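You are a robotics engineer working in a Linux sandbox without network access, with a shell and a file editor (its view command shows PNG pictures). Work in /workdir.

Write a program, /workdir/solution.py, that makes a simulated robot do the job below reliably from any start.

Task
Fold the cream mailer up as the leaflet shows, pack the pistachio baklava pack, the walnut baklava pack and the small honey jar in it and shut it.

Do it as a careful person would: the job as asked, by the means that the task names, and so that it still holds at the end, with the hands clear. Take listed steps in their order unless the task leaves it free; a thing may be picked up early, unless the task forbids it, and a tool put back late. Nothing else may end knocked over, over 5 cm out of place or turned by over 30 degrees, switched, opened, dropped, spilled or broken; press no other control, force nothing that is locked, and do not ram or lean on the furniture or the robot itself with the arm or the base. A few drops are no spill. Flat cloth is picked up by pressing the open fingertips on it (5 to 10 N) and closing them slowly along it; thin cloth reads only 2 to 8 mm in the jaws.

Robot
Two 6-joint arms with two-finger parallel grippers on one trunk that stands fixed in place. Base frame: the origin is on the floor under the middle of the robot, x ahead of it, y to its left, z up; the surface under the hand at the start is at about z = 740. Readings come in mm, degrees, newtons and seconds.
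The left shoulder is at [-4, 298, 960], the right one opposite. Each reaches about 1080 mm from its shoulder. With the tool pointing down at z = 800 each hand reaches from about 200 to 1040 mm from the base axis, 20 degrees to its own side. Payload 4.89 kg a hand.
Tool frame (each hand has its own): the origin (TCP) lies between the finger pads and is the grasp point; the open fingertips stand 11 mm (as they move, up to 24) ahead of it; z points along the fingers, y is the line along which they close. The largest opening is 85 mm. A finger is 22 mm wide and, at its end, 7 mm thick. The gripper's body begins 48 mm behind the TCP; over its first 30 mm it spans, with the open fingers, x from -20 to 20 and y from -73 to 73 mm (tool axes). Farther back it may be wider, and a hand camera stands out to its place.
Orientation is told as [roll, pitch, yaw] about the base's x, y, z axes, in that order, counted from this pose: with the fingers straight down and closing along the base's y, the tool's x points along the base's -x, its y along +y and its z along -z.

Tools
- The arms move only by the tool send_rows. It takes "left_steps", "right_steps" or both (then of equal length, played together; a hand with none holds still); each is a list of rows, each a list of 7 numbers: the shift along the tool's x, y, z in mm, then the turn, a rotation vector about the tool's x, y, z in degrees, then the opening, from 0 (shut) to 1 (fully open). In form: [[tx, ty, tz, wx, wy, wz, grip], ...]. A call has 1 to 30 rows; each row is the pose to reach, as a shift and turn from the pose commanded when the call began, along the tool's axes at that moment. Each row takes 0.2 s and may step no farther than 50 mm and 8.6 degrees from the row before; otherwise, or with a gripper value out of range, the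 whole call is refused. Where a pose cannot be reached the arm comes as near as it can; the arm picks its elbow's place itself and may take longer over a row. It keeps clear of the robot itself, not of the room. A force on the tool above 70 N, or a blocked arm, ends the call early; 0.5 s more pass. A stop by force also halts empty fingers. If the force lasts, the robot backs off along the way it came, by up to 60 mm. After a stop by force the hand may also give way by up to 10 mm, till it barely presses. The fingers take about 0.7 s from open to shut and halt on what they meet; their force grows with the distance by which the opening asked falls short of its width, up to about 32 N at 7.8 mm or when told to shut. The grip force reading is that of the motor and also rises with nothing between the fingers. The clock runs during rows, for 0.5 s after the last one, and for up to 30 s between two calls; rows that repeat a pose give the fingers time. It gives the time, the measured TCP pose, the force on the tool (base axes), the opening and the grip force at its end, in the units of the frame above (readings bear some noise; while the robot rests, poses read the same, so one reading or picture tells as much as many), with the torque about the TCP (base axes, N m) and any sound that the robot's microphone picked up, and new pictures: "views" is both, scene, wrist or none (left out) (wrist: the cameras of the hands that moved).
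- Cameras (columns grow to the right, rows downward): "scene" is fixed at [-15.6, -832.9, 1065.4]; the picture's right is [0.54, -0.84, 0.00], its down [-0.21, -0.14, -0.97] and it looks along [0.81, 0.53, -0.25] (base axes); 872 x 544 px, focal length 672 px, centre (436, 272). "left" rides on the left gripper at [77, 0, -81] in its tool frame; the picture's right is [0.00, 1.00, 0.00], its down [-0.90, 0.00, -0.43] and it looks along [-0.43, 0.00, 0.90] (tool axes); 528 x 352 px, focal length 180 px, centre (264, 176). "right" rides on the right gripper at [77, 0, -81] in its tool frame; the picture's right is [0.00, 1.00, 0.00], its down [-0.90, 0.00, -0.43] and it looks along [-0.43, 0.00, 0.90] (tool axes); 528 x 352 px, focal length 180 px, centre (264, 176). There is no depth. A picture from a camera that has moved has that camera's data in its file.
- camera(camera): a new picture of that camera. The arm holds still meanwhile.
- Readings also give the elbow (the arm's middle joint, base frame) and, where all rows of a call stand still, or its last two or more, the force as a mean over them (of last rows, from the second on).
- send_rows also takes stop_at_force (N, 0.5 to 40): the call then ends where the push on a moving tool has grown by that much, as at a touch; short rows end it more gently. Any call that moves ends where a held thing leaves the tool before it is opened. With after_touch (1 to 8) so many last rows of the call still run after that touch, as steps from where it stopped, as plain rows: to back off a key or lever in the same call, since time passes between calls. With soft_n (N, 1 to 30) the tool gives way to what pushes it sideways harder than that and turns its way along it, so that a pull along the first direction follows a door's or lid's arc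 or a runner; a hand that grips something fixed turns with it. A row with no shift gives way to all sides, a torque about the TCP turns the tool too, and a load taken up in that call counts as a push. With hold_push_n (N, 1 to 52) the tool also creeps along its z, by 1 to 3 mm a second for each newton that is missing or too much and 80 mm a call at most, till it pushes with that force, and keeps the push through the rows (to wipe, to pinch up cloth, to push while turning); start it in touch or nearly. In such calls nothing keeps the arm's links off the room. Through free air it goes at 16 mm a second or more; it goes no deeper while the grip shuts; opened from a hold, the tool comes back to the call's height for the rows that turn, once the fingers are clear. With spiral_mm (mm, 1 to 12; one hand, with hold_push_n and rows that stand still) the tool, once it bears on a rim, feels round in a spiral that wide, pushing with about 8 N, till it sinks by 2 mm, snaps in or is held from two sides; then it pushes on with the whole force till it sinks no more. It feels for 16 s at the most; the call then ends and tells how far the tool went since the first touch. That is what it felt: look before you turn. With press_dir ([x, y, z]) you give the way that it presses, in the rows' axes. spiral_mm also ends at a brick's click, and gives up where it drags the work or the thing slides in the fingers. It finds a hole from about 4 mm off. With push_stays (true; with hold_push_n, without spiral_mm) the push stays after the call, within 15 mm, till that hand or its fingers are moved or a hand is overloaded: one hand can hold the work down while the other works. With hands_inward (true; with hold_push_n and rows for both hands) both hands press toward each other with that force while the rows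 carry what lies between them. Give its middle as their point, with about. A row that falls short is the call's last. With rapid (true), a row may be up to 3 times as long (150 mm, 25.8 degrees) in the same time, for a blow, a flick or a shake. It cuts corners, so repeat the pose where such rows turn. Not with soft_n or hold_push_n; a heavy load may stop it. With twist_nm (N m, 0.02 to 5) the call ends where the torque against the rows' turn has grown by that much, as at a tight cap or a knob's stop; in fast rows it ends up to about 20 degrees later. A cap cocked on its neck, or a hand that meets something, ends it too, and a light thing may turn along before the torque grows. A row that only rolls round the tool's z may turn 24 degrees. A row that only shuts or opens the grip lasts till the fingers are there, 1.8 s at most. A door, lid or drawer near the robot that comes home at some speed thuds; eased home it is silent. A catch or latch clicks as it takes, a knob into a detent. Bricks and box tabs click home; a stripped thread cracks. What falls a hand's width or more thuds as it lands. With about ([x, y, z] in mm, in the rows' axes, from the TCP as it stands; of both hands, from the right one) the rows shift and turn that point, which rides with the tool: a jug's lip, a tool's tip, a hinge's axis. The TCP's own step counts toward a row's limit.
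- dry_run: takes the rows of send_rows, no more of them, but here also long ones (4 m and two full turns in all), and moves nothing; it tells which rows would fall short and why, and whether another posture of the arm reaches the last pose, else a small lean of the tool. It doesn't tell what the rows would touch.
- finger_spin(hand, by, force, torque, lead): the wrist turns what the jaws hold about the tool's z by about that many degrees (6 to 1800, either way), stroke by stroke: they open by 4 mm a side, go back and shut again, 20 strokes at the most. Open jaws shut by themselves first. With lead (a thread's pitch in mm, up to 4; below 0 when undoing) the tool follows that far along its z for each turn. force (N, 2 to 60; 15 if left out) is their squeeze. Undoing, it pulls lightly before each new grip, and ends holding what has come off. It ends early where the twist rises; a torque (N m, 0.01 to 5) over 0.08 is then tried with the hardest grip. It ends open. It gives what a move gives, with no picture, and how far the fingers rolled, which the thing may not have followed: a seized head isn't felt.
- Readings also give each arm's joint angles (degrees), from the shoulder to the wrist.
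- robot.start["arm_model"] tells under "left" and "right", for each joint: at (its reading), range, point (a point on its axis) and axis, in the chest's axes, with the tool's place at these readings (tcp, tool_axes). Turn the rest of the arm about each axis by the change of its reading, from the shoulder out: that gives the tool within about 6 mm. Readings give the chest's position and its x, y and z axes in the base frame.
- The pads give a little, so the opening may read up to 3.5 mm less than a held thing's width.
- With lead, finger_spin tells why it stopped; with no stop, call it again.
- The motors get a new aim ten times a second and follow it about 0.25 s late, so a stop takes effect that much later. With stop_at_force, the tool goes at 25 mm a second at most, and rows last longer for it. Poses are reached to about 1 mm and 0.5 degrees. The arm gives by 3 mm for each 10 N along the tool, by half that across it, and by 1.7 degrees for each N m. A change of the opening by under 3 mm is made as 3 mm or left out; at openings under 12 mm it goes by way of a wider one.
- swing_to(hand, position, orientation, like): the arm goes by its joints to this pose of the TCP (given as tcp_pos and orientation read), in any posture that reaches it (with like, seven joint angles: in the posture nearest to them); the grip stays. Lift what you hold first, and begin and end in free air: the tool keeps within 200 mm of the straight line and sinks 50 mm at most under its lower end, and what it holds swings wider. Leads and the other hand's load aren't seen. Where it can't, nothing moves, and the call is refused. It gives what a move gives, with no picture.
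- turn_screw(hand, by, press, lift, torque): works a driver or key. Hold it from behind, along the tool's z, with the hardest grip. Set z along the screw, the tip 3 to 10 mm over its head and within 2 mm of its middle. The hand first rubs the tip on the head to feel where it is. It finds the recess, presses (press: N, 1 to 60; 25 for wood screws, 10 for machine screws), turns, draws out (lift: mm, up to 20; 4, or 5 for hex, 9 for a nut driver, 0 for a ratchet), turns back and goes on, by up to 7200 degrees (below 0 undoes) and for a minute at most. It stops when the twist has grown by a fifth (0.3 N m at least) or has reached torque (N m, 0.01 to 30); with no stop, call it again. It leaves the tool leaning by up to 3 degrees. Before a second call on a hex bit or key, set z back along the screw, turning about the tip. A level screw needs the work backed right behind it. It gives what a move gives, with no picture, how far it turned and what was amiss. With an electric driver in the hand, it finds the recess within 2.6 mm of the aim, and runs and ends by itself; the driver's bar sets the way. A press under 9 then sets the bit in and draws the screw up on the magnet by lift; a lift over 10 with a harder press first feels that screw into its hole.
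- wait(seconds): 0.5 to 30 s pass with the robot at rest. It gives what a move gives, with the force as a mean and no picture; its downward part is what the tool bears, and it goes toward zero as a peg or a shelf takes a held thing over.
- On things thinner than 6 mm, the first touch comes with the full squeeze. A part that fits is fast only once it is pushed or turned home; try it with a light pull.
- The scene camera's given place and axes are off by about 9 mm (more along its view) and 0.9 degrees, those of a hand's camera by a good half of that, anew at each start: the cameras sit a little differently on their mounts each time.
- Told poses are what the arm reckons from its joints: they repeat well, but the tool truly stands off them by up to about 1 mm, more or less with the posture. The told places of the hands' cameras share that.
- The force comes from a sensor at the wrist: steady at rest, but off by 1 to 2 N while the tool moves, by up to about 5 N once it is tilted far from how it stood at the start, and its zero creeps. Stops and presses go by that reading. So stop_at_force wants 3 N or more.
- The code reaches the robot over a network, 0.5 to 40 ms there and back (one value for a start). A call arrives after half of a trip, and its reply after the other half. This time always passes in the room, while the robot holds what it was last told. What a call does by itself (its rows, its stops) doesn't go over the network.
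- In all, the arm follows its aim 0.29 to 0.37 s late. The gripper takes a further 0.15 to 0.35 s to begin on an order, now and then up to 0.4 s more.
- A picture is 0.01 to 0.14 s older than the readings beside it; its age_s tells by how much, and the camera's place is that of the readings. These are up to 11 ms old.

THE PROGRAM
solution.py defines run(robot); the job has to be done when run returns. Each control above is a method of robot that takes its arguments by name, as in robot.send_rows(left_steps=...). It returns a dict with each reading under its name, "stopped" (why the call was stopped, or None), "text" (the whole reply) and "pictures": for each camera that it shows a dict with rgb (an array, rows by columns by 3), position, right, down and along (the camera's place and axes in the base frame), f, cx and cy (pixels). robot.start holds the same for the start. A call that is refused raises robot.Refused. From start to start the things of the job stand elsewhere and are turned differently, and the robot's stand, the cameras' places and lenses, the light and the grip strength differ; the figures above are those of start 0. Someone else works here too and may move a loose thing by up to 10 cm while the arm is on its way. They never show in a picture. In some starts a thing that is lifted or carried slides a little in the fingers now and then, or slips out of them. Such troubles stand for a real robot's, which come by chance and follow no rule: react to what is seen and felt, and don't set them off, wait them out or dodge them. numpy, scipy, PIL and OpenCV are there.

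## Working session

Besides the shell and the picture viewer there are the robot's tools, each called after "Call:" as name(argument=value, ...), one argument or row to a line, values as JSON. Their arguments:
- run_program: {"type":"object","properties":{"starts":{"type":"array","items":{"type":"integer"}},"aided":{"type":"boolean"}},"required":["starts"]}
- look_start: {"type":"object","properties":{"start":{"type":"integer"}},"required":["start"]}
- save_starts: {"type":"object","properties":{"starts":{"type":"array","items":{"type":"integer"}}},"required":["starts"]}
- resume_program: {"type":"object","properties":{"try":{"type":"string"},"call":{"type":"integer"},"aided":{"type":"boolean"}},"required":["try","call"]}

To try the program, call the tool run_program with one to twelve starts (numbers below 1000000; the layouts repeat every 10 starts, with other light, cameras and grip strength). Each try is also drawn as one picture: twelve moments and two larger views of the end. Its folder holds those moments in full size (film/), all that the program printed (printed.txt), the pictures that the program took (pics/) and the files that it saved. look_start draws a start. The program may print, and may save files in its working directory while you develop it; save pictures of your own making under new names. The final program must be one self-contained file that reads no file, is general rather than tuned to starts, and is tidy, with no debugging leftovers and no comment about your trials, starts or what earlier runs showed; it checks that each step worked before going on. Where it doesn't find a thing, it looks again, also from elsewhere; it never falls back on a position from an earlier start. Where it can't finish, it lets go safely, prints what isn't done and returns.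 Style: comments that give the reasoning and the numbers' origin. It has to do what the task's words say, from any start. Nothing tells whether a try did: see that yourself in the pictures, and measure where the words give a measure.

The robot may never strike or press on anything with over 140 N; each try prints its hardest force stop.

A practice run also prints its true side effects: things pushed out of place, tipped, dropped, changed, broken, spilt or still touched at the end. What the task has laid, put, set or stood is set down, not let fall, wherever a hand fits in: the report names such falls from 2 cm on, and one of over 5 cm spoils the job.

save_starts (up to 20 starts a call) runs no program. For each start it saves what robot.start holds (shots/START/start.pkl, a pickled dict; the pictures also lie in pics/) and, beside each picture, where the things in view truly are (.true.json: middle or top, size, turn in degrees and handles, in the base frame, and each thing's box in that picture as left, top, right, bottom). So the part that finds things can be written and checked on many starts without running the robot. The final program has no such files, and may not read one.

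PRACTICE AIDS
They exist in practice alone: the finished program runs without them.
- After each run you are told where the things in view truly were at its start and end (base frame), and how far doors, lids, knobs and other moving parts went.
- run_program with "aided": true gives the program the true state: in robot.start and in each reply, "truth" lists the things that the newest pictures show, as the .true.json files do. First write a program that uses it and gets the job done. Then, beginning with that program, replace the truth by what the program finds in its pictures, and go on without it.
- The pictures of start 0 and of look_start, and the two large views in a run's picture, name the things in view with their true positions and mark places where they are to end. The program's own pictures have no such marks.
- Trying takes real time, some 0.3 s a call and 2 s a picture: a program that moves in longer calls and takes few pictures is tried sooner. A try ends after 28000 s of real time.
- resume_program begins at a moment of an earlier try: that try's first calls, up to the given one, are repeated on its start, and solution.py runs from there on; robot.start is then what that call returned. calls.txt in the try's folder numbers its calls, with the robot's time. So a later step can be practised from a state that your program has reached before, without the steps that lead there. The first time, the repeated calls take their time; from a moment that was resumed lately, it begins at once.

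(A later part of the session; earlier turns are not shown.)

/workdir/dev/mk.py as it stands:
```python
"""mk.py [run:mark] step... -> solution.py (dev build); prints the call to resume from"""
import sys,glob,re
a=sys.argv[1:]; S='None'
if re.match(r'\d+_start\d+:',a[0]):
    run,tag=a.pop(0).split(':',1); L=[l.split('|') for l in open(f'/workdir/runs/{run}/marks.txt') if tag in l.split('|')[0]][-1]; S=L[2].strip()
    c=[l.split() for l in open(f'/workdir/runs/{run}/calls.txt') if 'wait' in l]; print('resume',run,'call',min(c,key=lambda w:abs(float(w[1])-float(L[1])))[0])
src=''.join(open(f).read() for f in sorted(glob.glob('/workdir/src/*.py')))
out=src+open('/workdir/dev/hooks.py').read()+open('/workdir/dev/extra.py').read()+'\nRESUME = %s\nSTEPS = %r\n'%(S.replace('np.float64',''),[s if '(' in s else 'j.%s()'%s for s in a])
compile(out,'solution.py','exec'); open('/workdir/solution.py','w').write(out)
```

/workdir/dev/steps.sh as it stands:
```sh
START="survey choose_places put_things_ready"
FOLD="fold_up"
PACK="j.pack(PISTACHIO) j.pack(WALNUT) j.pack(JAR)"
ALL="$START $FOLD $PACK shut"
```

View /tmp/s42.png

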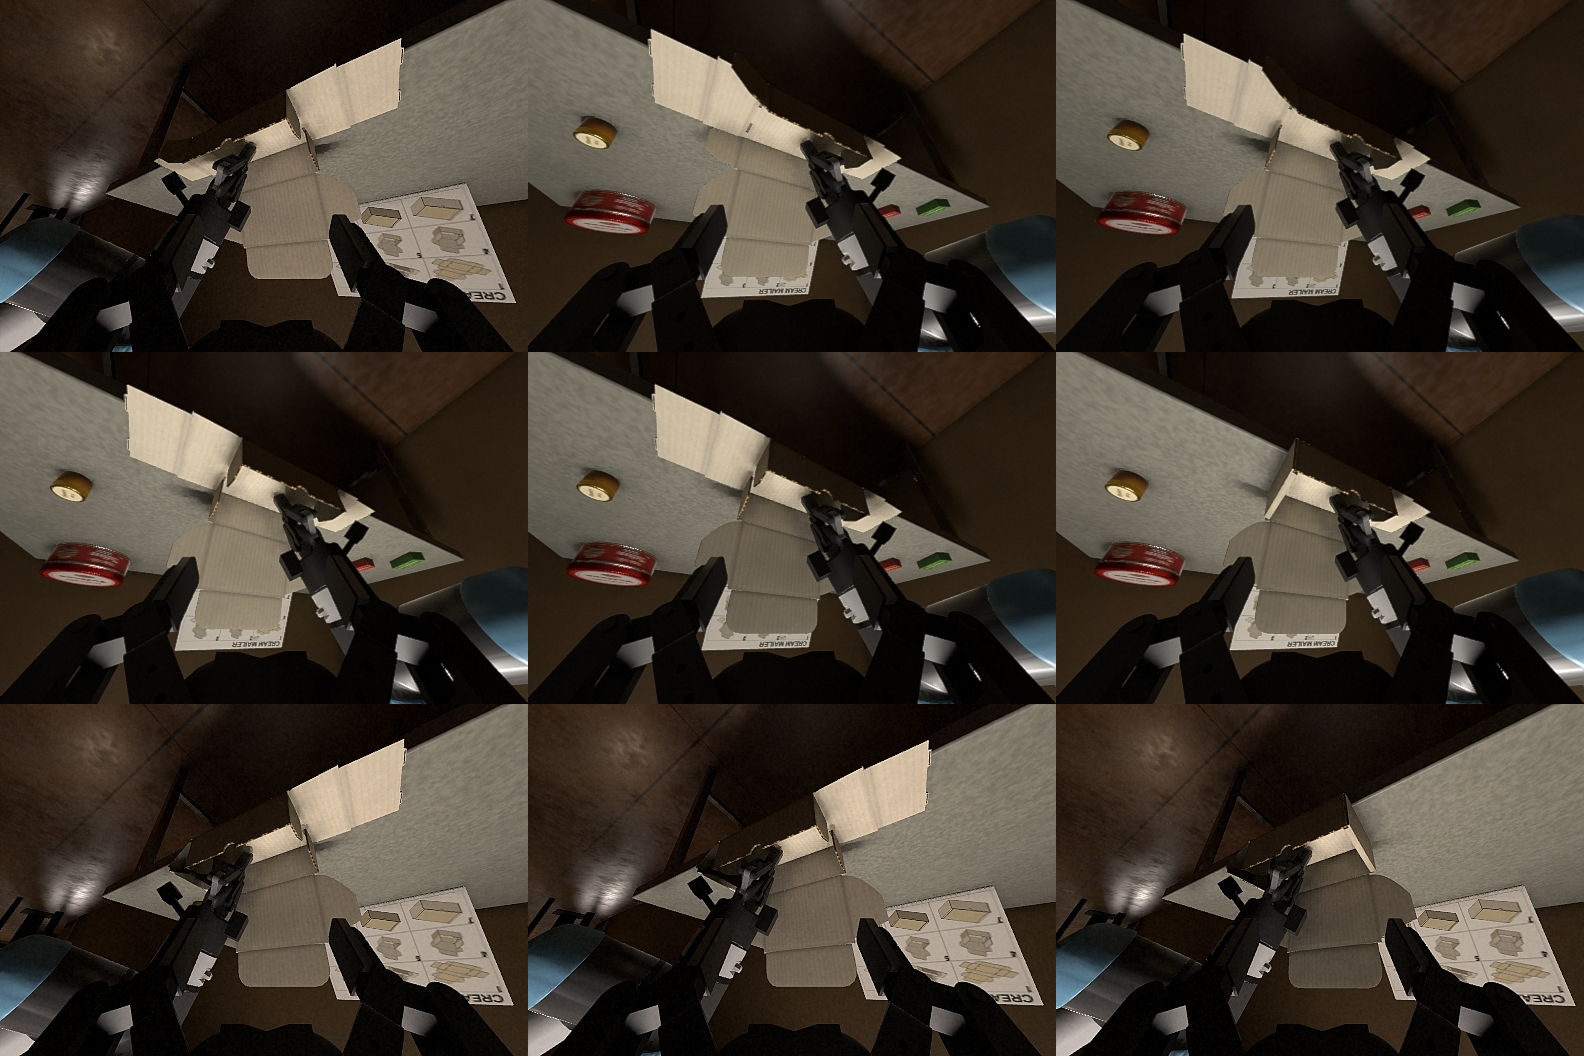

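```bash
cd /workdir && cp solution.py /tmp/final_066.py && . dev/steps.sh && python3 dev/mk.py $START $FOLD && sed -n 60,146p runs/066_start42/calls.txt | awk '{printf "%s:%s%s ", $1,$2,($4=="camera"?"C":($4=="wait"?"W":""))}'
```

```text
60:124.2 61:127.0 62:129.0 63:135.7 64:139.2 65:149.7W 66:152.8 67:155.7 68:158.0 69:164.2 70:164.2C 71:169.0 72:171.5 73:172.8 74:174.8 75:177.5 76:177.5C 77:180.5 78:180.5C 79:183.5 80:183.5C 81:186.4 82:186.5C 83:188.0 84:190.3 85:190.4C 86:195.7 87:201.2 88:203.2 89:205.4 90:205.4C 91:210.4 92:211.7 93:218.3 94:221.8 95:232.3W 96:235.6 97:237.3 98:239.4 99:239.4C 100:243.8 101:246.1 102:251.5 103:253.6 104:254.9 105:254.9C 106:259.1 107:264.6 108:267.1W 109:270.4 110:272.3 111:272.3C 112:276.6 113:281.9 114:284.4W 115:287.5 116:289.8 117:289.8C 118:294.5 119:296.4 120:302.8 121:304.8 122:307.6 123:307.7C 124:313.0 125:318.5 126:321.1W 127:324.1 128:326.0 129:326.1C 130:330.6 131:335.8 132:338.4W 133:341.6 134:344.0 135:344.0C 136:352.1 137:356.1 138:357.8 139:359.9 140:364.1 141:366.9 142:368.4 143:369.9 144:372.1 145:372.1C 146:378.0 
```

Call:
run_program(
  starts=[42],
  aided=true,
)

```text
start 42: the program ran to its end; ended at 460 s after 187 calls; force stops 0; side effects: none; picture: runs/067_start42/film.png
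truly, at the start (base frame, mm): cream mailer middle [796.0, 337.0, 741.0], turned -107.0 degrees; pistachio baklava pack middle [742.0, 548.0, 754.0], turned -100.0 degrees; cream mailer inside top [799.0, 336.0, 743.0], turned -107.0 degrees; walnut baklava pack middle [858.0, 596.0, 754.0], turned 177.0 degrees; small honey jar middle [963.0, -67.0, 756.0], turned 180.0 degrees; cream mailer front wall middle [713.0, 363.0, 741.0], turned to 0.0 degrees (shut 90.0, open 0.0); cream mailer right inner wall middle [738.0, 155.0, 741.0], turned to 0.0 degrees (shut 90.0, open 0.0); cream mailer left front ear middle [748.0, 472.0, 741.0], turned to -0.0 degrees (shut 90.0, open 0.0); cream mailer right front ear middle [680.0, 253.0, 741.0], turned to -0.0 degrees (shut 90.0, open 0.0); cream mailer right wall top middle [748.0, 186.0, 741.0], turned to 0.0 degrees (shut 90.0, open 0.0); cream mailer right outer wall middle [759.0, 219.0, 741.0], turned to -0.0 degrees (shut 90.0, open 0.0)
truly, at the end (base frame, mm): cream mailer middle [698.0, 137.0, 741.0], turned -90.0 degrees; pistachio baklava pack middle [836.0, -124.0, 754.0], turned 145.0 degrees; cream mailer inside top [702.0, 137.0, 743.0], turned -90.0 degrees; walnut baklava pack middle [858.0, 596.0, 754.0], turned 177.0 degrees; small honey jar middle [731.0, 680.0, 756.0], turned -70.0 degrees; cream mailer left wall top middle [697.0, 228.0, 802.0], turned to 93.4 degrees (shut 90.0, open 0.0); cream mailer left lid wing middle [759.0, 242.0, 858.0], turned to 8.6 degrees (shut 90.0, open 0.0); cream mailer lid middle [763.0, 138.0, 857.0], turned to -7.7 degrees (shut 90.0, open 0.0); cream mailer left inner wall middle [697.0, 224.0, 772.0], turned to 86.0 degrees (shut 90.0, open 0.0); cream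 mailer left outer wall middle [697.0, 231.0, 772.0], turned to 89.6 degrees (shut 90.0, open 0.0); cream mailer left back ear middle [729.0, 228.0, 771.0], turned to 89.5 degrees (shut 90.0, open 0.0); cream mailer front wall middle [641.0, 137.0, 772.0], turned to 89.3 degrees (shut 90.0, open 0.0); cream mailer tuck flap middle [775.0, 138.0, 938.0], turned to -0.0 degrees (shut 90.0, open 0.0); cream mailer back wall middle [755.0, 138.0, 772.0], turned to 89.2 degrees (shut 90.0, open 0.0); cream mailer right wall top middle [698.0, 47.0, 802.0], turned to 94.0 degrees (shut 90.0, open 0.0); cream mailer right inner wall middle [698.0, 51.0, 772.0], turned to 85.4 degrees (shut 90.0, open 0.0)
truly, parts that move: cream mailer front wall turns from 90 (shut) to 0 (open) degrees: 0 at the start, 0 to 148.1 on the way, 89.3 at the end; cream mailer right inner wall turns from 90 (shut) to 0 (open) degrees: 0 at the start, 0 to 108.3 on the way, 85.4 at the end; cream mailer left front ear turns from 90 (shut) to 0 (open) degrees: -0 at the start, -32.6 to 166.6 on the way, 89.5 at the end; cream mailer right front ear turns from 90 (shut) to 0 (open) degrees: -0 at the start, -32.6 to 163.3 on the way, 89.5 at the end; cream mailer right wall top turns from 90 (shut) to 0 (open) degrees: 0 at the start, 0 to 99 on the way, 94 at the end; cream mailer right outer wall turns from 90 (shut) to 0 (open) degrees: -0 at the start, -0 to 90.4 on the way, 89.6 at the end; cream mailer right back ear turns from 90 (shut) to 0 (open) degrees: 0 at the start, -27.9 to 160.2 on the way, 89.5 at the end; cream mailer back wall turns from 90 (shut) to 0 (open) degrees: -0 at the start, -1.1 to 147 on the way, 89.2 at the end
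```

```bash
cd /workdir && cat runs/067_start42/log.txt | cut -c1-170 | head -50; cat src/50_scene.py
```

```text
== j.survey() 26.2
place (np.float64(40.50913756459504), array([694.4, 135.5, -89.5]), -1)
place (55.5, array([738.9, 135.9, -89.5]), -1)
== j.choose_places() 28.4
ready? pistachio baklava pack -inf
  to [ 836.9 -123.2  -35. ] [260. 140.   0.]
  pick pistachio baklava pack left 60.26300920111 [ 0.1  0.5 -0.9]
  seen (array([742.4, 548.4,  81.3]), np.float64(0.9648870442861859)) [ 3.2  0.9 -0.4]
  gap 44.1 19.4
  held 0 off (tool) [-0.6 -1.3 -0.6] tilt 0
   ! stopped in row 6 (left hand): the force on the tool changed by as much as was asked; the commanded pose now lies on the row's line, as far along as the tool got
  down [ 0.3 -0.5 -0. ] [0.6 0.  2.2]
ready? walnut baklava pack 69.50061681932173
ready? small honey jar -21.19773129217331
  to [729.4 675.9  20.9] [-540.   40.    0.]
  pick small honey jar left 30.670283927380723 [ 0.6 -0.4 -0.7]
  seen (array([959.9, -65.1,   0. ]), np.float64(0.7126456680097567)) [-7.1  0.8  0. ]
  gap 41.4 19.6
  held 1 off (tool) [-2.4 -1.1  2.3] tilt 0
   ! stopped in row 6 (left hand): the force on the tool changed by as much as was asked; the commanded pose now lies on the row's line, as far along as the tool got
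  down [-0.2  0.5 -0.3] [-0.7 -1.7  2.2]
ready? pistachio baklava pack 39.26329119923712
ready? walnut baklava pack 69.50061681932173
ready? small honey jar 31.465083147854774
ready? pistachio baklava pack 39.26329119923712
ready? walnut baklava pack 69.50061681932173
ready? small honey jar 31.465083147854774
ready? pistachio baklava pack 39.26329119923712
ready? walnut baklava pack 69.50061681932173
ready? small honey jar 31.465083147854774
== j.put_things_ready() 82.5
edge [-155.2  -61.6]
  slide [-120.2 -241.1   17.3] left [-9.5  9.2 -7.7] agreed 0.20 [ 2.6  2.8 10.7] [-0.9  3.9 -1.5]
  slide [-11.4  11.   -7.7] left [-2.6  4.1 -1.8] agreed 0.21 [ 1.8  2.7 10.9] [-1.3  2.9  0.1]
  slide [-3.1  4.9 -1.8] left [-0.4  1.5 -0.3] agreed 0.21 [ 4.   1.4 10.7] [-1.7  2.1 -0.2]
  slide [-0.5  1.8 -0.3] left [ 0.2  1.5 -0.1] agreed 0.21 [ 2.4  1.9 11.3] [-1.2  2.   0.6]
  slide [ 0.2  1.8 -0.1] left [ 0.5  1.4 -0.1] agreed 0.21 [ 1.4  1.  11.4] [-1.7  0.6  0.3]
edge [3.  1.7]
held L -2.4 0.9 -3.1 R 9.8 0.3 26.5 | [-1. -1. -1.] 12 back=18 lid=5 wL=23
  peak L -6.3 3.2 16.4 R 10.3 0.4 27.1 | [-3. -4.  1.]  beR=-28 back=147 lid=-21 beL=-28 wL=9
see 2 l m 0.69 moved [-1. -7.  2.] err [-1.  0.  1.]  | beR=-13 back=85 lid=-8
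== back 172.4
edge [14.7  3.8]
  slide [11.1  1.2 -2.1] left [-1.5  0.8 -0. ] agreed 0.67 [-4.9 -0.3 11.7] [-1.2 -0.7 -0.1]
  slide [-1.7  1.  -0. ] left [0.3 0.5 0. ] agreed 0.50 [ 1.3 -2.1 11.1] [-0.8 -2.1 -0.2]
see 3 l m 0.66 moved [-0. -0.  0.] err [-0. -0.  1.]  | back=83 beL=-13
edge [0.9 0.5]
see 4 r m 0.63 moved [-0.  1. -0.] err [-1.  0.  0.]  | 
  peak L -1.1 0.2 28.9 R 6.3 -4.5 8.7 | [0. 3. 0.]  front=148 feR=-33 feL=-33
see 5 r m 0.55 moved [-0.  0.  0.] err [ 0. -2.  1.] feL-11 | front=88 feL=-16


# ---------------------------------------------------------------- knowing the scene, getting about

def panel_points(corners):
    low, high = corners.min(0), corners.max(0)
    grid = np.stack(np.meshgrid(*(np.arange(a + 5, b, 10) for a, b in zip(low, high))), -1).reshape(-1, 2)
    points = np.vstack([corners, along_outline(corners, 6)[0], grid[depth_in(corners, grid) > 3]])
    return np.c_[points, np.full(len(points), CARD / 2)]


PANEL_POINTS = {name: panel_points(panel[3]) for name, panel in PANELS.items()}


def card_points(angles):
    frames = placed(angles)
    return np.vstack([points @ frames[name][0].T + frames[name][1] for name, points in PANEL_POINTS.items()])


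def thing_points(name, pose):
    shape = THINGS[name][0]
    rim = along_outline(convex(shape[:, :2]), 8)[0]
    return on_table(pose, prism(np.vstack([rim, rim / 2]), shape[:, 2].max()))


def robot_points(hand, pose, gap):
    """Points on a hand and on the skin of its wrist and forearm."""
    ball = np.vstack([np.eye(3), -np.eye(3), BOX_CORNERS / np.sqrt(3)])
    skin = arm_points(hand, *pose)[2:, None] + (ARM_RADIUS - 10) * ball
    return np.vstack([hand_points(*pose, gap), skin.reshape(-1, 3)])


def arm_room(hand, pose, obstacles):
    return min(obstacles.query(arm_points(hand, *pose), distance_upper_bound=200)[0].min(), 200) - ARM_RADIUS


# (up, back toward the shoulder), shortest first; the upright lid is 230 mm high.
DETOURS = ((0, 0), (50, 0), (30, 60), (110, 30), (60, 140), (190, 70), (150, 200), (280, 130))

# Camera places in the box frame, from which the floor, the walls and the lid all show.
EYES = np.array([(140, -195, 225), (90, -170, 300), (180, -170, 230), (60, -240, 240)], float)
HIGH_EYES = np.array([(25, -115, 300), (50, -140, 330), (90, -170, 300)], float)     # to see what is in it


def looking(hand, target, distance, tilt, spin):
    """Hand pose that has a point in the part of the picture that the fingers leave free."""
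    toward = unit([-0.27, 0, 1])
    while True:
        tcp = target + 250 * Z
        for _ in range(3):
            R = with_spin(hand, tcp, leaning(target - SHOULDER[hand], tilt), spin)
            tcp = target - R @ (CAMERA_MOUNT + distance * toward)
        if stretch(hand, tcp, R) < FULL_STRETCH - 30 or tilt > 55:
            return tcp, R
        tilt += 4


class Scene:
    """What is known of the table, the mailer and the things, and how the hands get about in it."""

    def __init__(self, robot):
        self.arms = Arms(robot)
        self.box = None         # the mailer's pose
        self.angles = {}        # its creases; none listed lie flat
        self.edge = None        # a pose on the table's edge
        self.things = {}        # name: pose, while it stands on the table
        self.surveyed = []      # views of the table before anything was moved
        self.home = dict(self.arms.aim)

    def in_base(self, side, tcp, R, box=None):
        """Base-frame pose of a right-hand pose in the box frame, mirrored to `side`."""
        box = self.box if box is None else box
        tcp, R = mirrored(side, tcp, R)
        return on_table(box, tcp), turn(Z, box[2]) @ R

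    def standing(self, card=None, without=None):
        """Points on the things and on the mailer (or on `card` in its stead)."""
        if card is None:
            card = [] if self.box is None else on_table(self.box, card_points(self.angles))
        return np.vstack([np.reshape(card, (-1, 3))] + [thing_points(name, pose) for name, pose in self.things.items()
                                                        if name != without])

    def straying(self, hand, pose, anywhere=False):
        """How far the forearm swings out beyond where it began.

        As a rule that only counts where furniture may stand: beside the table and off the robot's base.
        """
        start, now = (arm_points(hand, *p)[9:] - SHOULDER[hand] for p in (self.home[hand], pose))
        outward = unit(np.cross(Z, start[0])) * np.sign(SHOULDER[hand][1])
        counts = np.linalg.norm(now[:, :2], axis=1) > 250
        if self.edge is not None:
            counts &= relative(self.edge, now + SHOULDER[hand])[:, 1] < 0
        return (now[counts | anywhere] @ outward).max(initial=0)

    def clearance(self, hand, pose, gap, obstacles):
        """Room round the hand, its load and its arm at a pose; below 0 where the arm cannot reach it."""
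        points, rooms = hand_points(*pose, gap), [arm_room(hand, pose, obstacles)]
        if self.arms.load[hand] is not None:
            load = pose[0] + self.arms.load[hand] @ pose[1].T
            points = np.vstack([points, load])
            # A load stays over the table, so that it would not fall to the floor.
            rooms += [obstacles.query(load)[0].min(), relative(self.edge, load)[:, 1].min() + 20]
        over = points[:, 2] - TABLE
        if self.edge is not None:
            over = np.maximum(over, -relative(self.edge, points)[:, 1])
        return min(*rooms, distance_to_hand(obstacles.data, *pose, gap), over.min(), 4 * spare_reach(hand, *pose))

    def obstacles(self, hand):
        """What a hand has to keep clear of now."""
        other = OTHER[hand]
        arm = robot_points(other, self.arms.pose(other), self.arms.opening[other])
        return cKDTree(np.vstack([self.standing(), arm]))

    def free_way(self, hand, tcp, R, gap):
        """Corners of the shortest of some detours to a pose that keeps the hand clear."""
        arms, obstacles = self.arms, self.obstacles(hand)
        start, end = arms.aim[hand], (tcp, R)
        gaps = {arms.opening[hand], gap}
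        allowed = max(self.straying(hand, pose, anywhere=True) for pose in (start, end)) + 32

        def room(pose):
            return min(allowed - self.straying(hand, pose), *(self.clearance(hand, pose, g, obstacles) for g in gaps))

        def eased(pose, up, back):
            homeward = unit((SHOULDER[hand] - pose[0]) * [1, 1, 0])
            return pose[0] + up * Z + back * homeward, pose[1]

        ends = [(pose[0], room(pose) - 2) for pose in (start, end)]

        def wanted(pose):       # either end may be tight, but the way has to widen from there
            return min(25, *(tight + 0.2 * norm(pose[0] - place) for place, tight in ends))

        options = []
        for (at_start, at_end), (up, back) in product(product((1, 0), repeat=2), DETOURS):
            corners = [eased(start, up, back * at_start), eased(end, up, back * at_end), end] if up else [end]
            poses = [p for a, b in zip([start] + corners, corners) for p in blend(hand, a, b, 18)]
            rooms = np.array([room(pose) for pose in poses])
            if rooms.min() >= min(2, *map(last, ends)):
                options.append(((rooms - [wanted(pose) for pose in poses]).min(), corners))
                if options[-1][0] >= 0:
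                    break
        if not options:
            raise Trouble(f'the {hand} hand finds no free way')
        return [(*corner, gap) for corner in max(options, key=first)[1]]

    def travel(self, hand, tcp, R, gap):
        """Take a hand to a pose, or as far as it gets before it loses its load."""
        for _ in range(3):
            self.arms.fly(hand, self.free_way(hand, tcp, R, gap), rest=2)
            if norm(self.arms.pose(hand)[0] - tcp) < 3 or self.arms.has_lost(hand):
                return
        raise Trouble(f'the {hand} hand does not get where it should')

    def parking(self, hand):
        """A pose out of the other hand's way: high up and drawn back from the box toward the shoulder."""
        work = self.home[hand][0] if self.box is None else self.box
        toward = np.r_[work[:2] - SHOULDER[hand][:2], 0]
        tcp = SHOULDER[hand] + np.clip(norm(toward) - 250, 350, 440) * unit(toward) + 70 * Z
        return tcp, with_spin(hand, tcp, leaning(toward, 10), 0)

    def park(self, hand):
        self.travel(hand, *self.parking(hand), 85)

    def surroundings(self, card=None, without=None):
        """For each hand, what it has to keep clear of once the other one is parked."""
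        standing = self.standing(card, without)
        return {OTHER[hand]: cKDTree(np.vstack([standing, robot_points(hand, self.parking(hand), 85)]))
                for hand in HANDS}

    def look_at(self, spot, distance):
        """A view of a spot from the nearer hand, unless only the other one gets there without straying."""
        obstacles, options = self.surroundings(), []
        for hand, more, spin in product(HANDS, (0, 80), (0, 60, -60)):
            pose = looking(hand, spot, distance + more, 15, spin)
            if self.clearance(hand, pose, 85, obstacles[hand]) > 30:
                options.append(((self.straying(hand, pose) > 15, hand != self.near_hand(spot), more), hand, pose))
        if not options:
            return []
        _, hand, pose = min(options, key=first)
        self.park(OTHER[hand])
        self.arms.fly(hand, self.free_way(hand, *pose, 85), rest=2)
        return [self.arms.view(hand)]

    def spreads(self, doubted=()):
        """The creases that are free to move, and by how much they may fall short of what is noted."""
        rolled = [s for s in HAND_OF if self.angles.get(('inner', s), 0) > 70]
        locked = [(name, s) for s in rolled for name in ('outer', 'top', 'inner', 'front ear', 'back ear')]
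        locked += ['back', 'front'] if len(rolled) == 2 else []
        return {name: max(angle + 10, 30) if name in doubted else 8 for name, angle in self.angles.items()
                if name in doubted or name not in locked}

    def see_box(self, side, *doubted, eyes=EYES):
        """Look at the partly folded mailer from a front corner; note its pose and its folds."""
        hand = HAND_OF[side]
        for eye in eyes:
            R = axes_from([20, 10, 35] - eye, -Z) @ turn(Y, 18)
            pose = self.in_base(side, eye - R @ CAMERA_MOUNT, R)
            if self.clearance(hand, pose, 85, self.obstacles(hand)) < 15 or abs(spin_of(hand, *pose)) > 170:
                continue
            self.travel(hand, *pose, 85)
            view = self.arms.view(hand)
            fit = fit_mailer(view, self.box, self.angles, self.spreads(doubted))
            self.keep(hand, view, fit, doubted)     # dev
            if fit.match > 1.7 * BY_CHANCE:
                self.box, self.angles = fit.pose, dict(fit.angles)
                return view
        raise Trouble('the mailer is lost from sight')

    def near_hand(self, point):
        return min(HANDS, key=lambda hand: norm(point[:2] - SHOULDER[hand][:2]))

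    # ------------------------------------------------------------ the first survey

    def spot_blank(self):
        """A rough pose of the flat blank: from the pictures at hand, else by looking about."""
        pictures = self.arms.robot.start['pictures']
        found = [search_blank(self.arms.view(camera, pictures[camera]))
                 for camera in (*HANDS, 'scene') if camera in pictures]
        spots = [np.array([x, y, TABLE]) for x in (700, 900) for y in (0, -350, 350)]
        while True:
            for pose, _ in found:
                # Clutter matches up to 0.47, so it takes one good view or two that agree.
                if sum(match for other, match in found if norm(apart(pose, other) * [1, 1, 6]) < 90) > 0.55:
                    return pose
            if not spots:
                raise Trouble('the flat mailer is not to be seen')
            found += map(search_blank, self.look_at(spots.pop(0), 430))

    def see_blank(self, hand, distance=380, spin=0):
        """Look at the flat blank and note its pose; gives the view."""
        # A camera that is not yet trued up may be 15 mm off, so that less of the rim agrees.
        enough = 0.4 if self.arms.fix[hand].any() else 0.15
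        for attempt in range(4):
            middle = on_table(self.box, 60 * Y)
            self.travel(hand, *looking(hand, middle, distance + 25 * attempt, 0, spin - 30 * attempt), 85)
            view = self.arms.view(hand)
            fit = fit_blank(view, self.box)
            if fit[1] < 0.6:
                fit = max(fit, fit_blank(view, search_blank(view)[0]), key=last)
            if fit[1] > enough:
                self.box = fit[0]
                return view
        raise Trouble('the flat mailer is lost from sight')

    def survey(self):
        """Find the blank, true both hand cameras up on it, then find the edge and the things."""
        self.box = self.spot_blank()
        near = self.near_hand(self.box)
        seen = self.surveyed
        for hand in (OTHER[near], near):
            self.park(OTHER[hand])
            for _ in range(3):      # views that disagree mean that the blank was moved meanwhile
                views, poses = [], []
                for distance, spin in ((340, -65), (400, 0), (340, 65)):
                    views.append(self.see_blank(hand, distance, spin))
                    poses.append(self.box)
                fix, pose, misfit = calibrate(views, poses)
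                if misfit < 0.45:       # pixels; a blank that lies still fits to about 0.2
                    break
            else:
                raise Trouble(f'the {hand} camera gives no steady view of the mailer')
            self.arms.fix[hand], self.box = fix, pose
            seen += views
        self.edge = find_table_edge(seen, self.box)
        if self.edge is None:
            raise Trouble("the table's edge is not to be seen")
        for name in THINGS:
            self.find(name, seen)

    def find(self, name, views=()):
        """Note a thing's pose: from the given views, else by looking along the table."""
        here = relative(self.edge, on_table(self.box, np.zeros(3)))[0]
        likely = 1 if name == JAR else -1
        spots = [on_table(self.edge, [here + side * x, y, 0])
                 for x, y in ((300, 150), (330, 330), (480, 150)) for side in (likely, -likely)]
        expected = self.things.pop(name, None)
        if expected is not None:
            spots.insert(0, on_table(expected, np.zeros(3)))
        while True:
            fits = [f for f in (find_thing(view, name, self.edge, expected) for view in views) if f]
            if fits:
                self.things[name] = max(fits, key=last)[0]
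                return self.things[name]
            if not spots:
                raise Trouble(f'the {name} is not to be seen')
            views = self.look_at(spots.pop(0), 330)
```

```bash
cd /workdir && cat src/40_arms.py
```

```text
# ---------------------------------------------------------------- moving

def blend(hand, start, end, stride, degrees=8.0):
    """Poses from `start` to `end`, `stride` mm and `degrees` apart at most.

    The finger direction and the last joint are blended, so that joint never meets its stop.
    """
    (p0, R0), (p1, R1) = start, end
    spins = spin_of(hand, p0, R0), spin_of(hand, p1, R1)
    change = turn_vector(R0.T @ R1)
    count = int(max(1, np.ceil(norm(p1 - p0) / stride), np.ceil(norm(change) / degrees)))
    while True:
        poses = []
        for u in np.arange(1, count + 1) / count:
            p = p0 + (p1 - p0) * u
            if norm(change) < 20 and abs(spins[1] - spins[0]) < 90:
                poses.append((p, R0 @ cv2.Rodrigues(np.radians(change) * u)[0]))
            else:
                along = unit(R0[:, 2] + (R1[:, 2] - R0[:, 2]) * u)
                poses.append((p, with_spin(hand, p, along, spins[0] + (spins[1] - spins[0]) * u)))
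        turns = [norm(turn_vector(a[1].T @ b[1])) for a, b in zip([start] + poses, poses)]
        if max(turns) <= 8.3 or count > 200:        # a row may turn 8.6 degrees
            return poses
        count += 1 + count // 8


def distance_to_hand(points, tcp, R, gap):
    """Least distance from the points to the hand."""
    local = (points - tcp) @ R
    local = local[np.linalg.norm(local - [0, 0, -100], axis=1) < 230]
    least = 80.0
    for middle, axes, half in gripper_parts(gap) if len(local) else ():
        beyond = np.maximum(abs((local - middle) @ axes) - half, 0)
        least = min(least, np.sqrt((beyond ** 2).sum(1).min()))
    return least


def hand_points(tcp, R, gap):
    """Points on the hand: the corners of its parts and the thirds of their long edges."""
    spots = np.vstack([BOX_CORNERS, BOX_CORNERS * [1, 1, 1 / 3]])
    return tcp + np.vstack([m + (spots * half) @ axes.T for m, axes, half in gripper_parts(gap)]) @ R.T


class Arms:
    """The robot's controls in terms of base-frame poses (TCP, axes) and openings in mm."""

    def __init__(self, robot):
        self.robot = robot
        self.readings = dict(robot.start)
        self.aim = {hand: self.pose(hand) for hand in HANDS}
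        self.opening = {hand: min(self.gap(hand), 85.0) for hand in HANDS}
        self.load = {hand: None for hand in HANDS}      # points of what it carries, in tool axes
        self.fix = {camera: np.zeros(6) for camera in (*HANDS, 'scene')}
        self.clicks = 0         # heard so far
        self.jolts = 0          # calls so far that ended at the robot's own force limit

    def take(self, reply):
        self.readings.update({k: v for k, v in reply.items() if v is not None})
        self.clicks += str(reply.get('heard')).count('click')
        self.jolts += bool(re.search('its limit|blocked', str(reply.get('stopped'))))
        return reply

    def pose(self, hand):
        tilt = Rotation.from_euler('xyz', self.readings[hand + '_orientation'], degrees=True)
        return np.array(self.readings[hand + '_tcp_pos'], float), tilt.as_matrix() @ TOOL_DOWN

    def gap(self, hand):
        return float(self.readings[hand + '_finger_gap'])

    def force(self, hand):
        return np.array(self.readings[hand + '_ft_force'], float)

    def grips(self, hand):
        """Whether something keeps the fingers from closing as far as they were told."""
        return self.gap(hand) > self.opening[hand] + 2

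    def has_lost(self, hand):
        return self.load[hand] is not None and not self.grips(hand)

    def view(self, camera, picture=None):
        if picture is None:
            picture = self.take(self.robot.camera(camera=camera))['pictures'][camera]
        hands = {hand: (*self.pose(hand), self.gap(hand)) for hand in HANDS}
        return View(camera, picture, hands, self.fix[camera])

    def steps(self, hand, way, stride):
        """Rows (TCP, axes, opening) through poses (TCP, axes[, opening]), `stride` mm apart."""
        steps, here, opening = [], self.aim[hand], self.opening[hand]
        for tcp, R, *asked in way:
            part = blend(hand, here, (tcp, R), stride)
            openings = np.linspace(opening, asked[0] if asked else opening, len(part) + 1)[1:]
            steps += [(*pose, g) for pose, g in zip(part, openings)]
            here, opening = (tcp, R), openings[-1]
        return steps

    def play(self, steps, **options):
        """Send equally many rows for one hand or both, in as few calls as there may be."""
        done, total = 0, len(next(iter(steps.values())))
        while done < total:
            # A turn vector is only clear below 180 degrees, so a long turn takes two calls.
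            end = next((i for i in range(done, total) if i - done == 30 or any(
                norm(turn_vector(self.aim[hand][1].T @ steps[hand][i][1])) > 160 for hand in steps)), total)
            for hand in steps:
                p0, R0 = self.aim[hand]
                options[hand + '_steps'] = [
                    np.r_[R0.T @ (p - p0), turn_vector(R0.T @ R), np.clip(g / 85, 0, 1)].tolist()
                    for p, R, g in steps[hand][done:end]]
            reply = self.take(self.robot.send_rows(**options))
            stopped = reply['stopped']
            if stopped:
                row = re.search(r'stopped in row (\d+)', reply['text'])
                end = min(end, done + int(row.group(1))) if row else end
            for hand in steps:
                *aim, self.opening[hand] = steps[hand][end - 1]
                self.aim[hand] = self.pose(hand) if stopped or 'hold_push_n' in options else tuple(aim)
            done = total if stopped else end
            if 'left the tool' in str(stopped) and not any(map(self.has_lost, steps)):
                # Card that slides out from between the fingers passes for a lost load: go on from there.
                steps = {hand: self.steps(hand, rows[end - 1:end], 12) + rows[end:] for hand, rows in steps.items()}
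                done, total = 0, min(map(len, steps.values()))
        return reply

    def move(self, hand, way, stride=20.0, rest=0, **options):
        """Go through poses, then stay for `rest` rows."""
        steps = self.steps(hand, way, stride)
        last = steps[-1] if steps else (*self.aim[hand], self.opening[hand])
        return self.play({hand: steps + [last] * rest}, **options)

    def fly(self, hand, way, stride=45.0, rest=1):
        """Move through free air, where the pose reached is the best reckoning of the aim."""
        reply = self.move(hand, way, stride, rest)
        self.aim[hand] = self.pose(hand)
        return reply

    def wait(self, seconds):
        self.take(self.robot.wait(seconds=seconds))

    def grip(self, hand, opening):
        return self.move(hand, [(*self.aim[hand], opening)])

    def shift(self, hand, by, stride=20.0):
        tcp, R = self.aim[hand]
        return self.fly(hand, [(tcp + by, R)], stride)

    def press(self, hand, newtons, rows=7):
        """From just above the work, press down and keep pressing while the other hand moves."""
        down = (self.aim[hand][1].T @ -Z).tolist()
        return self.move(hand, [], rest=rows, hold_push_n=newtons, press_dir=down, push_stays=True)
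```

```bash
cd /workdir && for r in runs/057_* runs/058_* runs/061_* runs/063_* runs/067_*; do [ -f $r/log.txt ] && { echo -n "$(basename $r) "; grep -A2 '^held' $r/log.txt | grep -v '^--' | head -3 | sed 's/beR=-*[0-9]*//;s/beL=-*[0-9]*//;s/w[LR]=-*[0-9]*//;s/lid=-*[0-9]*//g' | cut -c1-110 | tr '\n' ';' | sed 's/  */ /g'; echo; }; done
```

```text
057_start21 held L -5.2 0.7 26.7 R 3.6 0.2 0.7 | [-1. -3. 0.] 13 back=15 ; peak L -4.6 -1.7 27.6 R 5.6 2.3 21.6 | [ 2. -7. -4.] back=147 ;see 2 r m 0.67 moved [ 2. -9. -2.] err [1. 1. 0.] | back=85 ;
057_start22 held L -3.7 3.1 27.2 R 1.6 -1.6 -1.0 | [-2. -4. 0.] 10 back=20 ; peak L -3.0 0.1 27.7 R 4.4 2.4 17.7 | [-1. -8. -2.] back=144 ;see 2 r m 0.64 moved [ -1. -10. -1.] err [ 1. -0. 1.] | back=83 ;
057_start24 held L -4.7 0.9 26.0 R 4.3 -2.7 5.3 | [ 0. -5. 0.] 11 back=18 ; peak L -4.0 -2.9 26.9 R 7.3 0.4 23.1 | [ 0. -5. -1.] back=147 ; ! stopped in row 5 (left hand): the held thing left the tool; the commanded pose is now the measured one;
057_start25 held L -2.0 1.8 26.7 R 3.1 -1.0 2.7 | [ 1. -4. -1.] 12 back=16 ; peak L -1.0 -2.0 26.7 R 6.6 3.7 21.6 | [ 2. -7. -3.] back=147 ;see 2 r m 0.67 moved [ 1. -8. -2.] err [-1. 1. 1.] | back=85 ;
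057_start27 held L -2.3 -0.0 0.6 R 4.9 -1.8 26.6 | [ 0. -3. 0.] 12 back=15 ; peak L -4.1 2.0 20.1 R 3.5 -3.0 27.6 | [-2. -6. 3.] back=146 ;see 0 l m 0.69 moved [-0. -9. 2.] err [-1. 1. -0.] | back=84 ;
057_start29 held L -2.4 0.5 -0.9 R 3.8 0.7 27.0 | [ 1. -3. 0.] 12 back=18 ; peak L -4.0 2.8 17.8 R 2.6 -0.3 26.1 | [-1. -7. 3.] back=147 ; ! stopped in row 5 (right hand): the held thing left the tool; the commanded pose is now the measured one;
058_start23 held L -4.5 0.9 26.7 R 2.9 -2.9 2.6 | [ 0. -3. 0.] 13 back=15 ; peak L -6.0 -2.1 28.0 R 5.9 0.8 21.5 | [ 2. -7. -3.] back=149 ;see 2 r m 0.67 moved [ 2. -9. -2.] err [ 1. 0. -0.] | back=86 ;
058_start28 held L -3.4 -1.5 25.6 R 0.2 -1.9 0.4 | [ 0. -2. 1.] 10 back=21 ; peak L -2.4 -1.8 28.4 R 4.3 1.7 15.3 | [ 1. -3. 0.] back=152 ;see 2 r m 0.64 moved [ 0. -4. 1.] err [ 0. 1. -0.] | back=88 ;
058_start29 held L -1.8 0.8 -1.2 R 3.4 0.6 27.1 | [ 1. -7. 0.] 12 back=16 ; peak L -1.5 3.5 17.6 R 2.5 -1.3 28.0 | [ -1. -11. 3.] back=142 ;see 0 l m 0.66 moved [ -1. -13. 2.] err [-1. -0. -1.] lid-7 | back=82 ;
058_start30 
058_start33 held L -3.8 0.4 26.2 R 0.7 0.4 1.0 | [-1. -3. 0.] 10 back=19 ; peak L -3.6 -2.4 27.5 R 5.6 2.5 16.2 | [ 0. -4. -1.] back=151 ;see 2 r m 0.66 moved [-1. -6. 0.] err [-0. 2. -0.] | back=87 ;
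058_start36 held L -0.3 -0.5 -0.6 R 6.7 0.6 25.7 | [-1. -2. -1.] 10 back=20 ; peak L -3.4 2.1 16.8 R 4.2 -0.8 27.0 | [-2. -4. 1.] back=150 ;see 0 l m 0.67 moved [ 0. -7. 0.] err [ 0. -0. 0.] | back=87 ;
061_start29 held L -2.0 0.2 -1.2 R 4.1 0.9 27.8 | [ 1. -5. 0.] 11 back=18 ; peak L -3.3 2.6 17.9 R 2.9 -1.0 27.1 | [-1. -8. 2.] back=146 ; ! stopped in row 5 (right hand): the held thing left the tool; the commanded pose is now the measured one;
061_start30 held L -3.4 2.0 25.9 R 1.6 -0.4 -4.7 | [-1. -3. 0.] 9 back=22 ; peak L -2.8 0.2 27.7 R 5.7 0.9 11.8 | [-1. -3. -1.] back=152 ; ! stopped in row 5 (left hand): the held thing left the tool; the commanded pose is now the measured one;
061_start31 held L -2.0 -0.8 25.7 R -0.5 3.2 0.2 | [ 0. -2. 0.] 9 back=22 ; peak L -4.4 -3.3 27.7 R 4.6 4.8 15.3 | [ 0. -4. 0.] back=153 ; ! stopped in row 5 (left hand): the held thing left the tool; the commanded pose is now the measured one;
061_start32 
063_start32 held L -3.8 6.0 -2.9 R 8.9 2.5 27.2 | [-1. -3. -1.] 12 back=16 ; peak L -5.0 6.7 17.4 R 8.5 1.6 27.8 | [-3. -7. 2.] back=146 ;see 2 l m 0.67 moved [ -2. -11. 2.] err [ 0. -1. 1.] lid-5 | back=84 ;
063_start34 held L -2.6 1.7 25.1 R 2.9 -0.8 2.5 | [ 1. -4. -1.] 8 back=24 ; peak L -2.3 -1.8 28.6 R 6.0 2.0 18.4 | [ 0. -5. -1.] back=153 ; ! stopped in row 5 (left hand): the held thing left the tool; the commanded pose is now the measured one;
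063_start35 held L -1.9 1.2 27.0 R -0.5 2.3 -2.3 | [ 0. -5. 0.] 12 back=16 ; peak L -3.3 -1.9 27.3 R 2.9 4.8 17.9 | [ 2. -8. -3.] back=148 ;see 2 r m 0.68 moved [ 1. -10. -1.] err [0. 1. 0.] | back=85 ;
063_start37 held L -0.6 -0.8 -0.8 R 2.9 0.8 27.7 | [-1. -3. 0.] 13 back=15 ; peak L -2.3 2.6 18.5 R 2.9 -1.3 27.3 | [-2. -7. 3.] back=146 ;see 0 l m 0.67 moved [ -1. -10. 2.] err [ 0. -1. -0.] | back=84 ;
063_start38 held L -4.0 3.7 24.7 R 2.8 1.2 -1.1 | [ 0. -3. -1.] 8 back=26 ; peak L -3.5 -0.6 28.9 R 7.1 3.3 14.8 | [ 0. -3. -1.] back=152 ; ! stopped in row 5 (left hand): the held thing left the tool; the commanded pose is now the measured one;
063_start39 held L -4.2 3.1 0.8 R 7.2 0.0 27.1 | [ 1. -7. -1.] 9 back=22 ; peak L -3.7 4.9 20.6 R 5.1 -2.8 26.5 | [ 0. -10. 1.] back=145 ;see 1 l m 0.65 moved [ 1. -12. 1.] err [-2. 1. -1.] | back=83 ;
067_start42 held L -2.4 0.9 -3.1 R 9.8 0.3 26.5 | [-1. -1. -1.] 12 back=18 ; peak L -6.3 3.2 16.4 R 10.3 0.4 27.1 | [-3. -4. 1.] back=147 ;see 2 l m 0.69 moved [-1. -7. 2.] err [-1. 0. 1.] | back=85 ;
```

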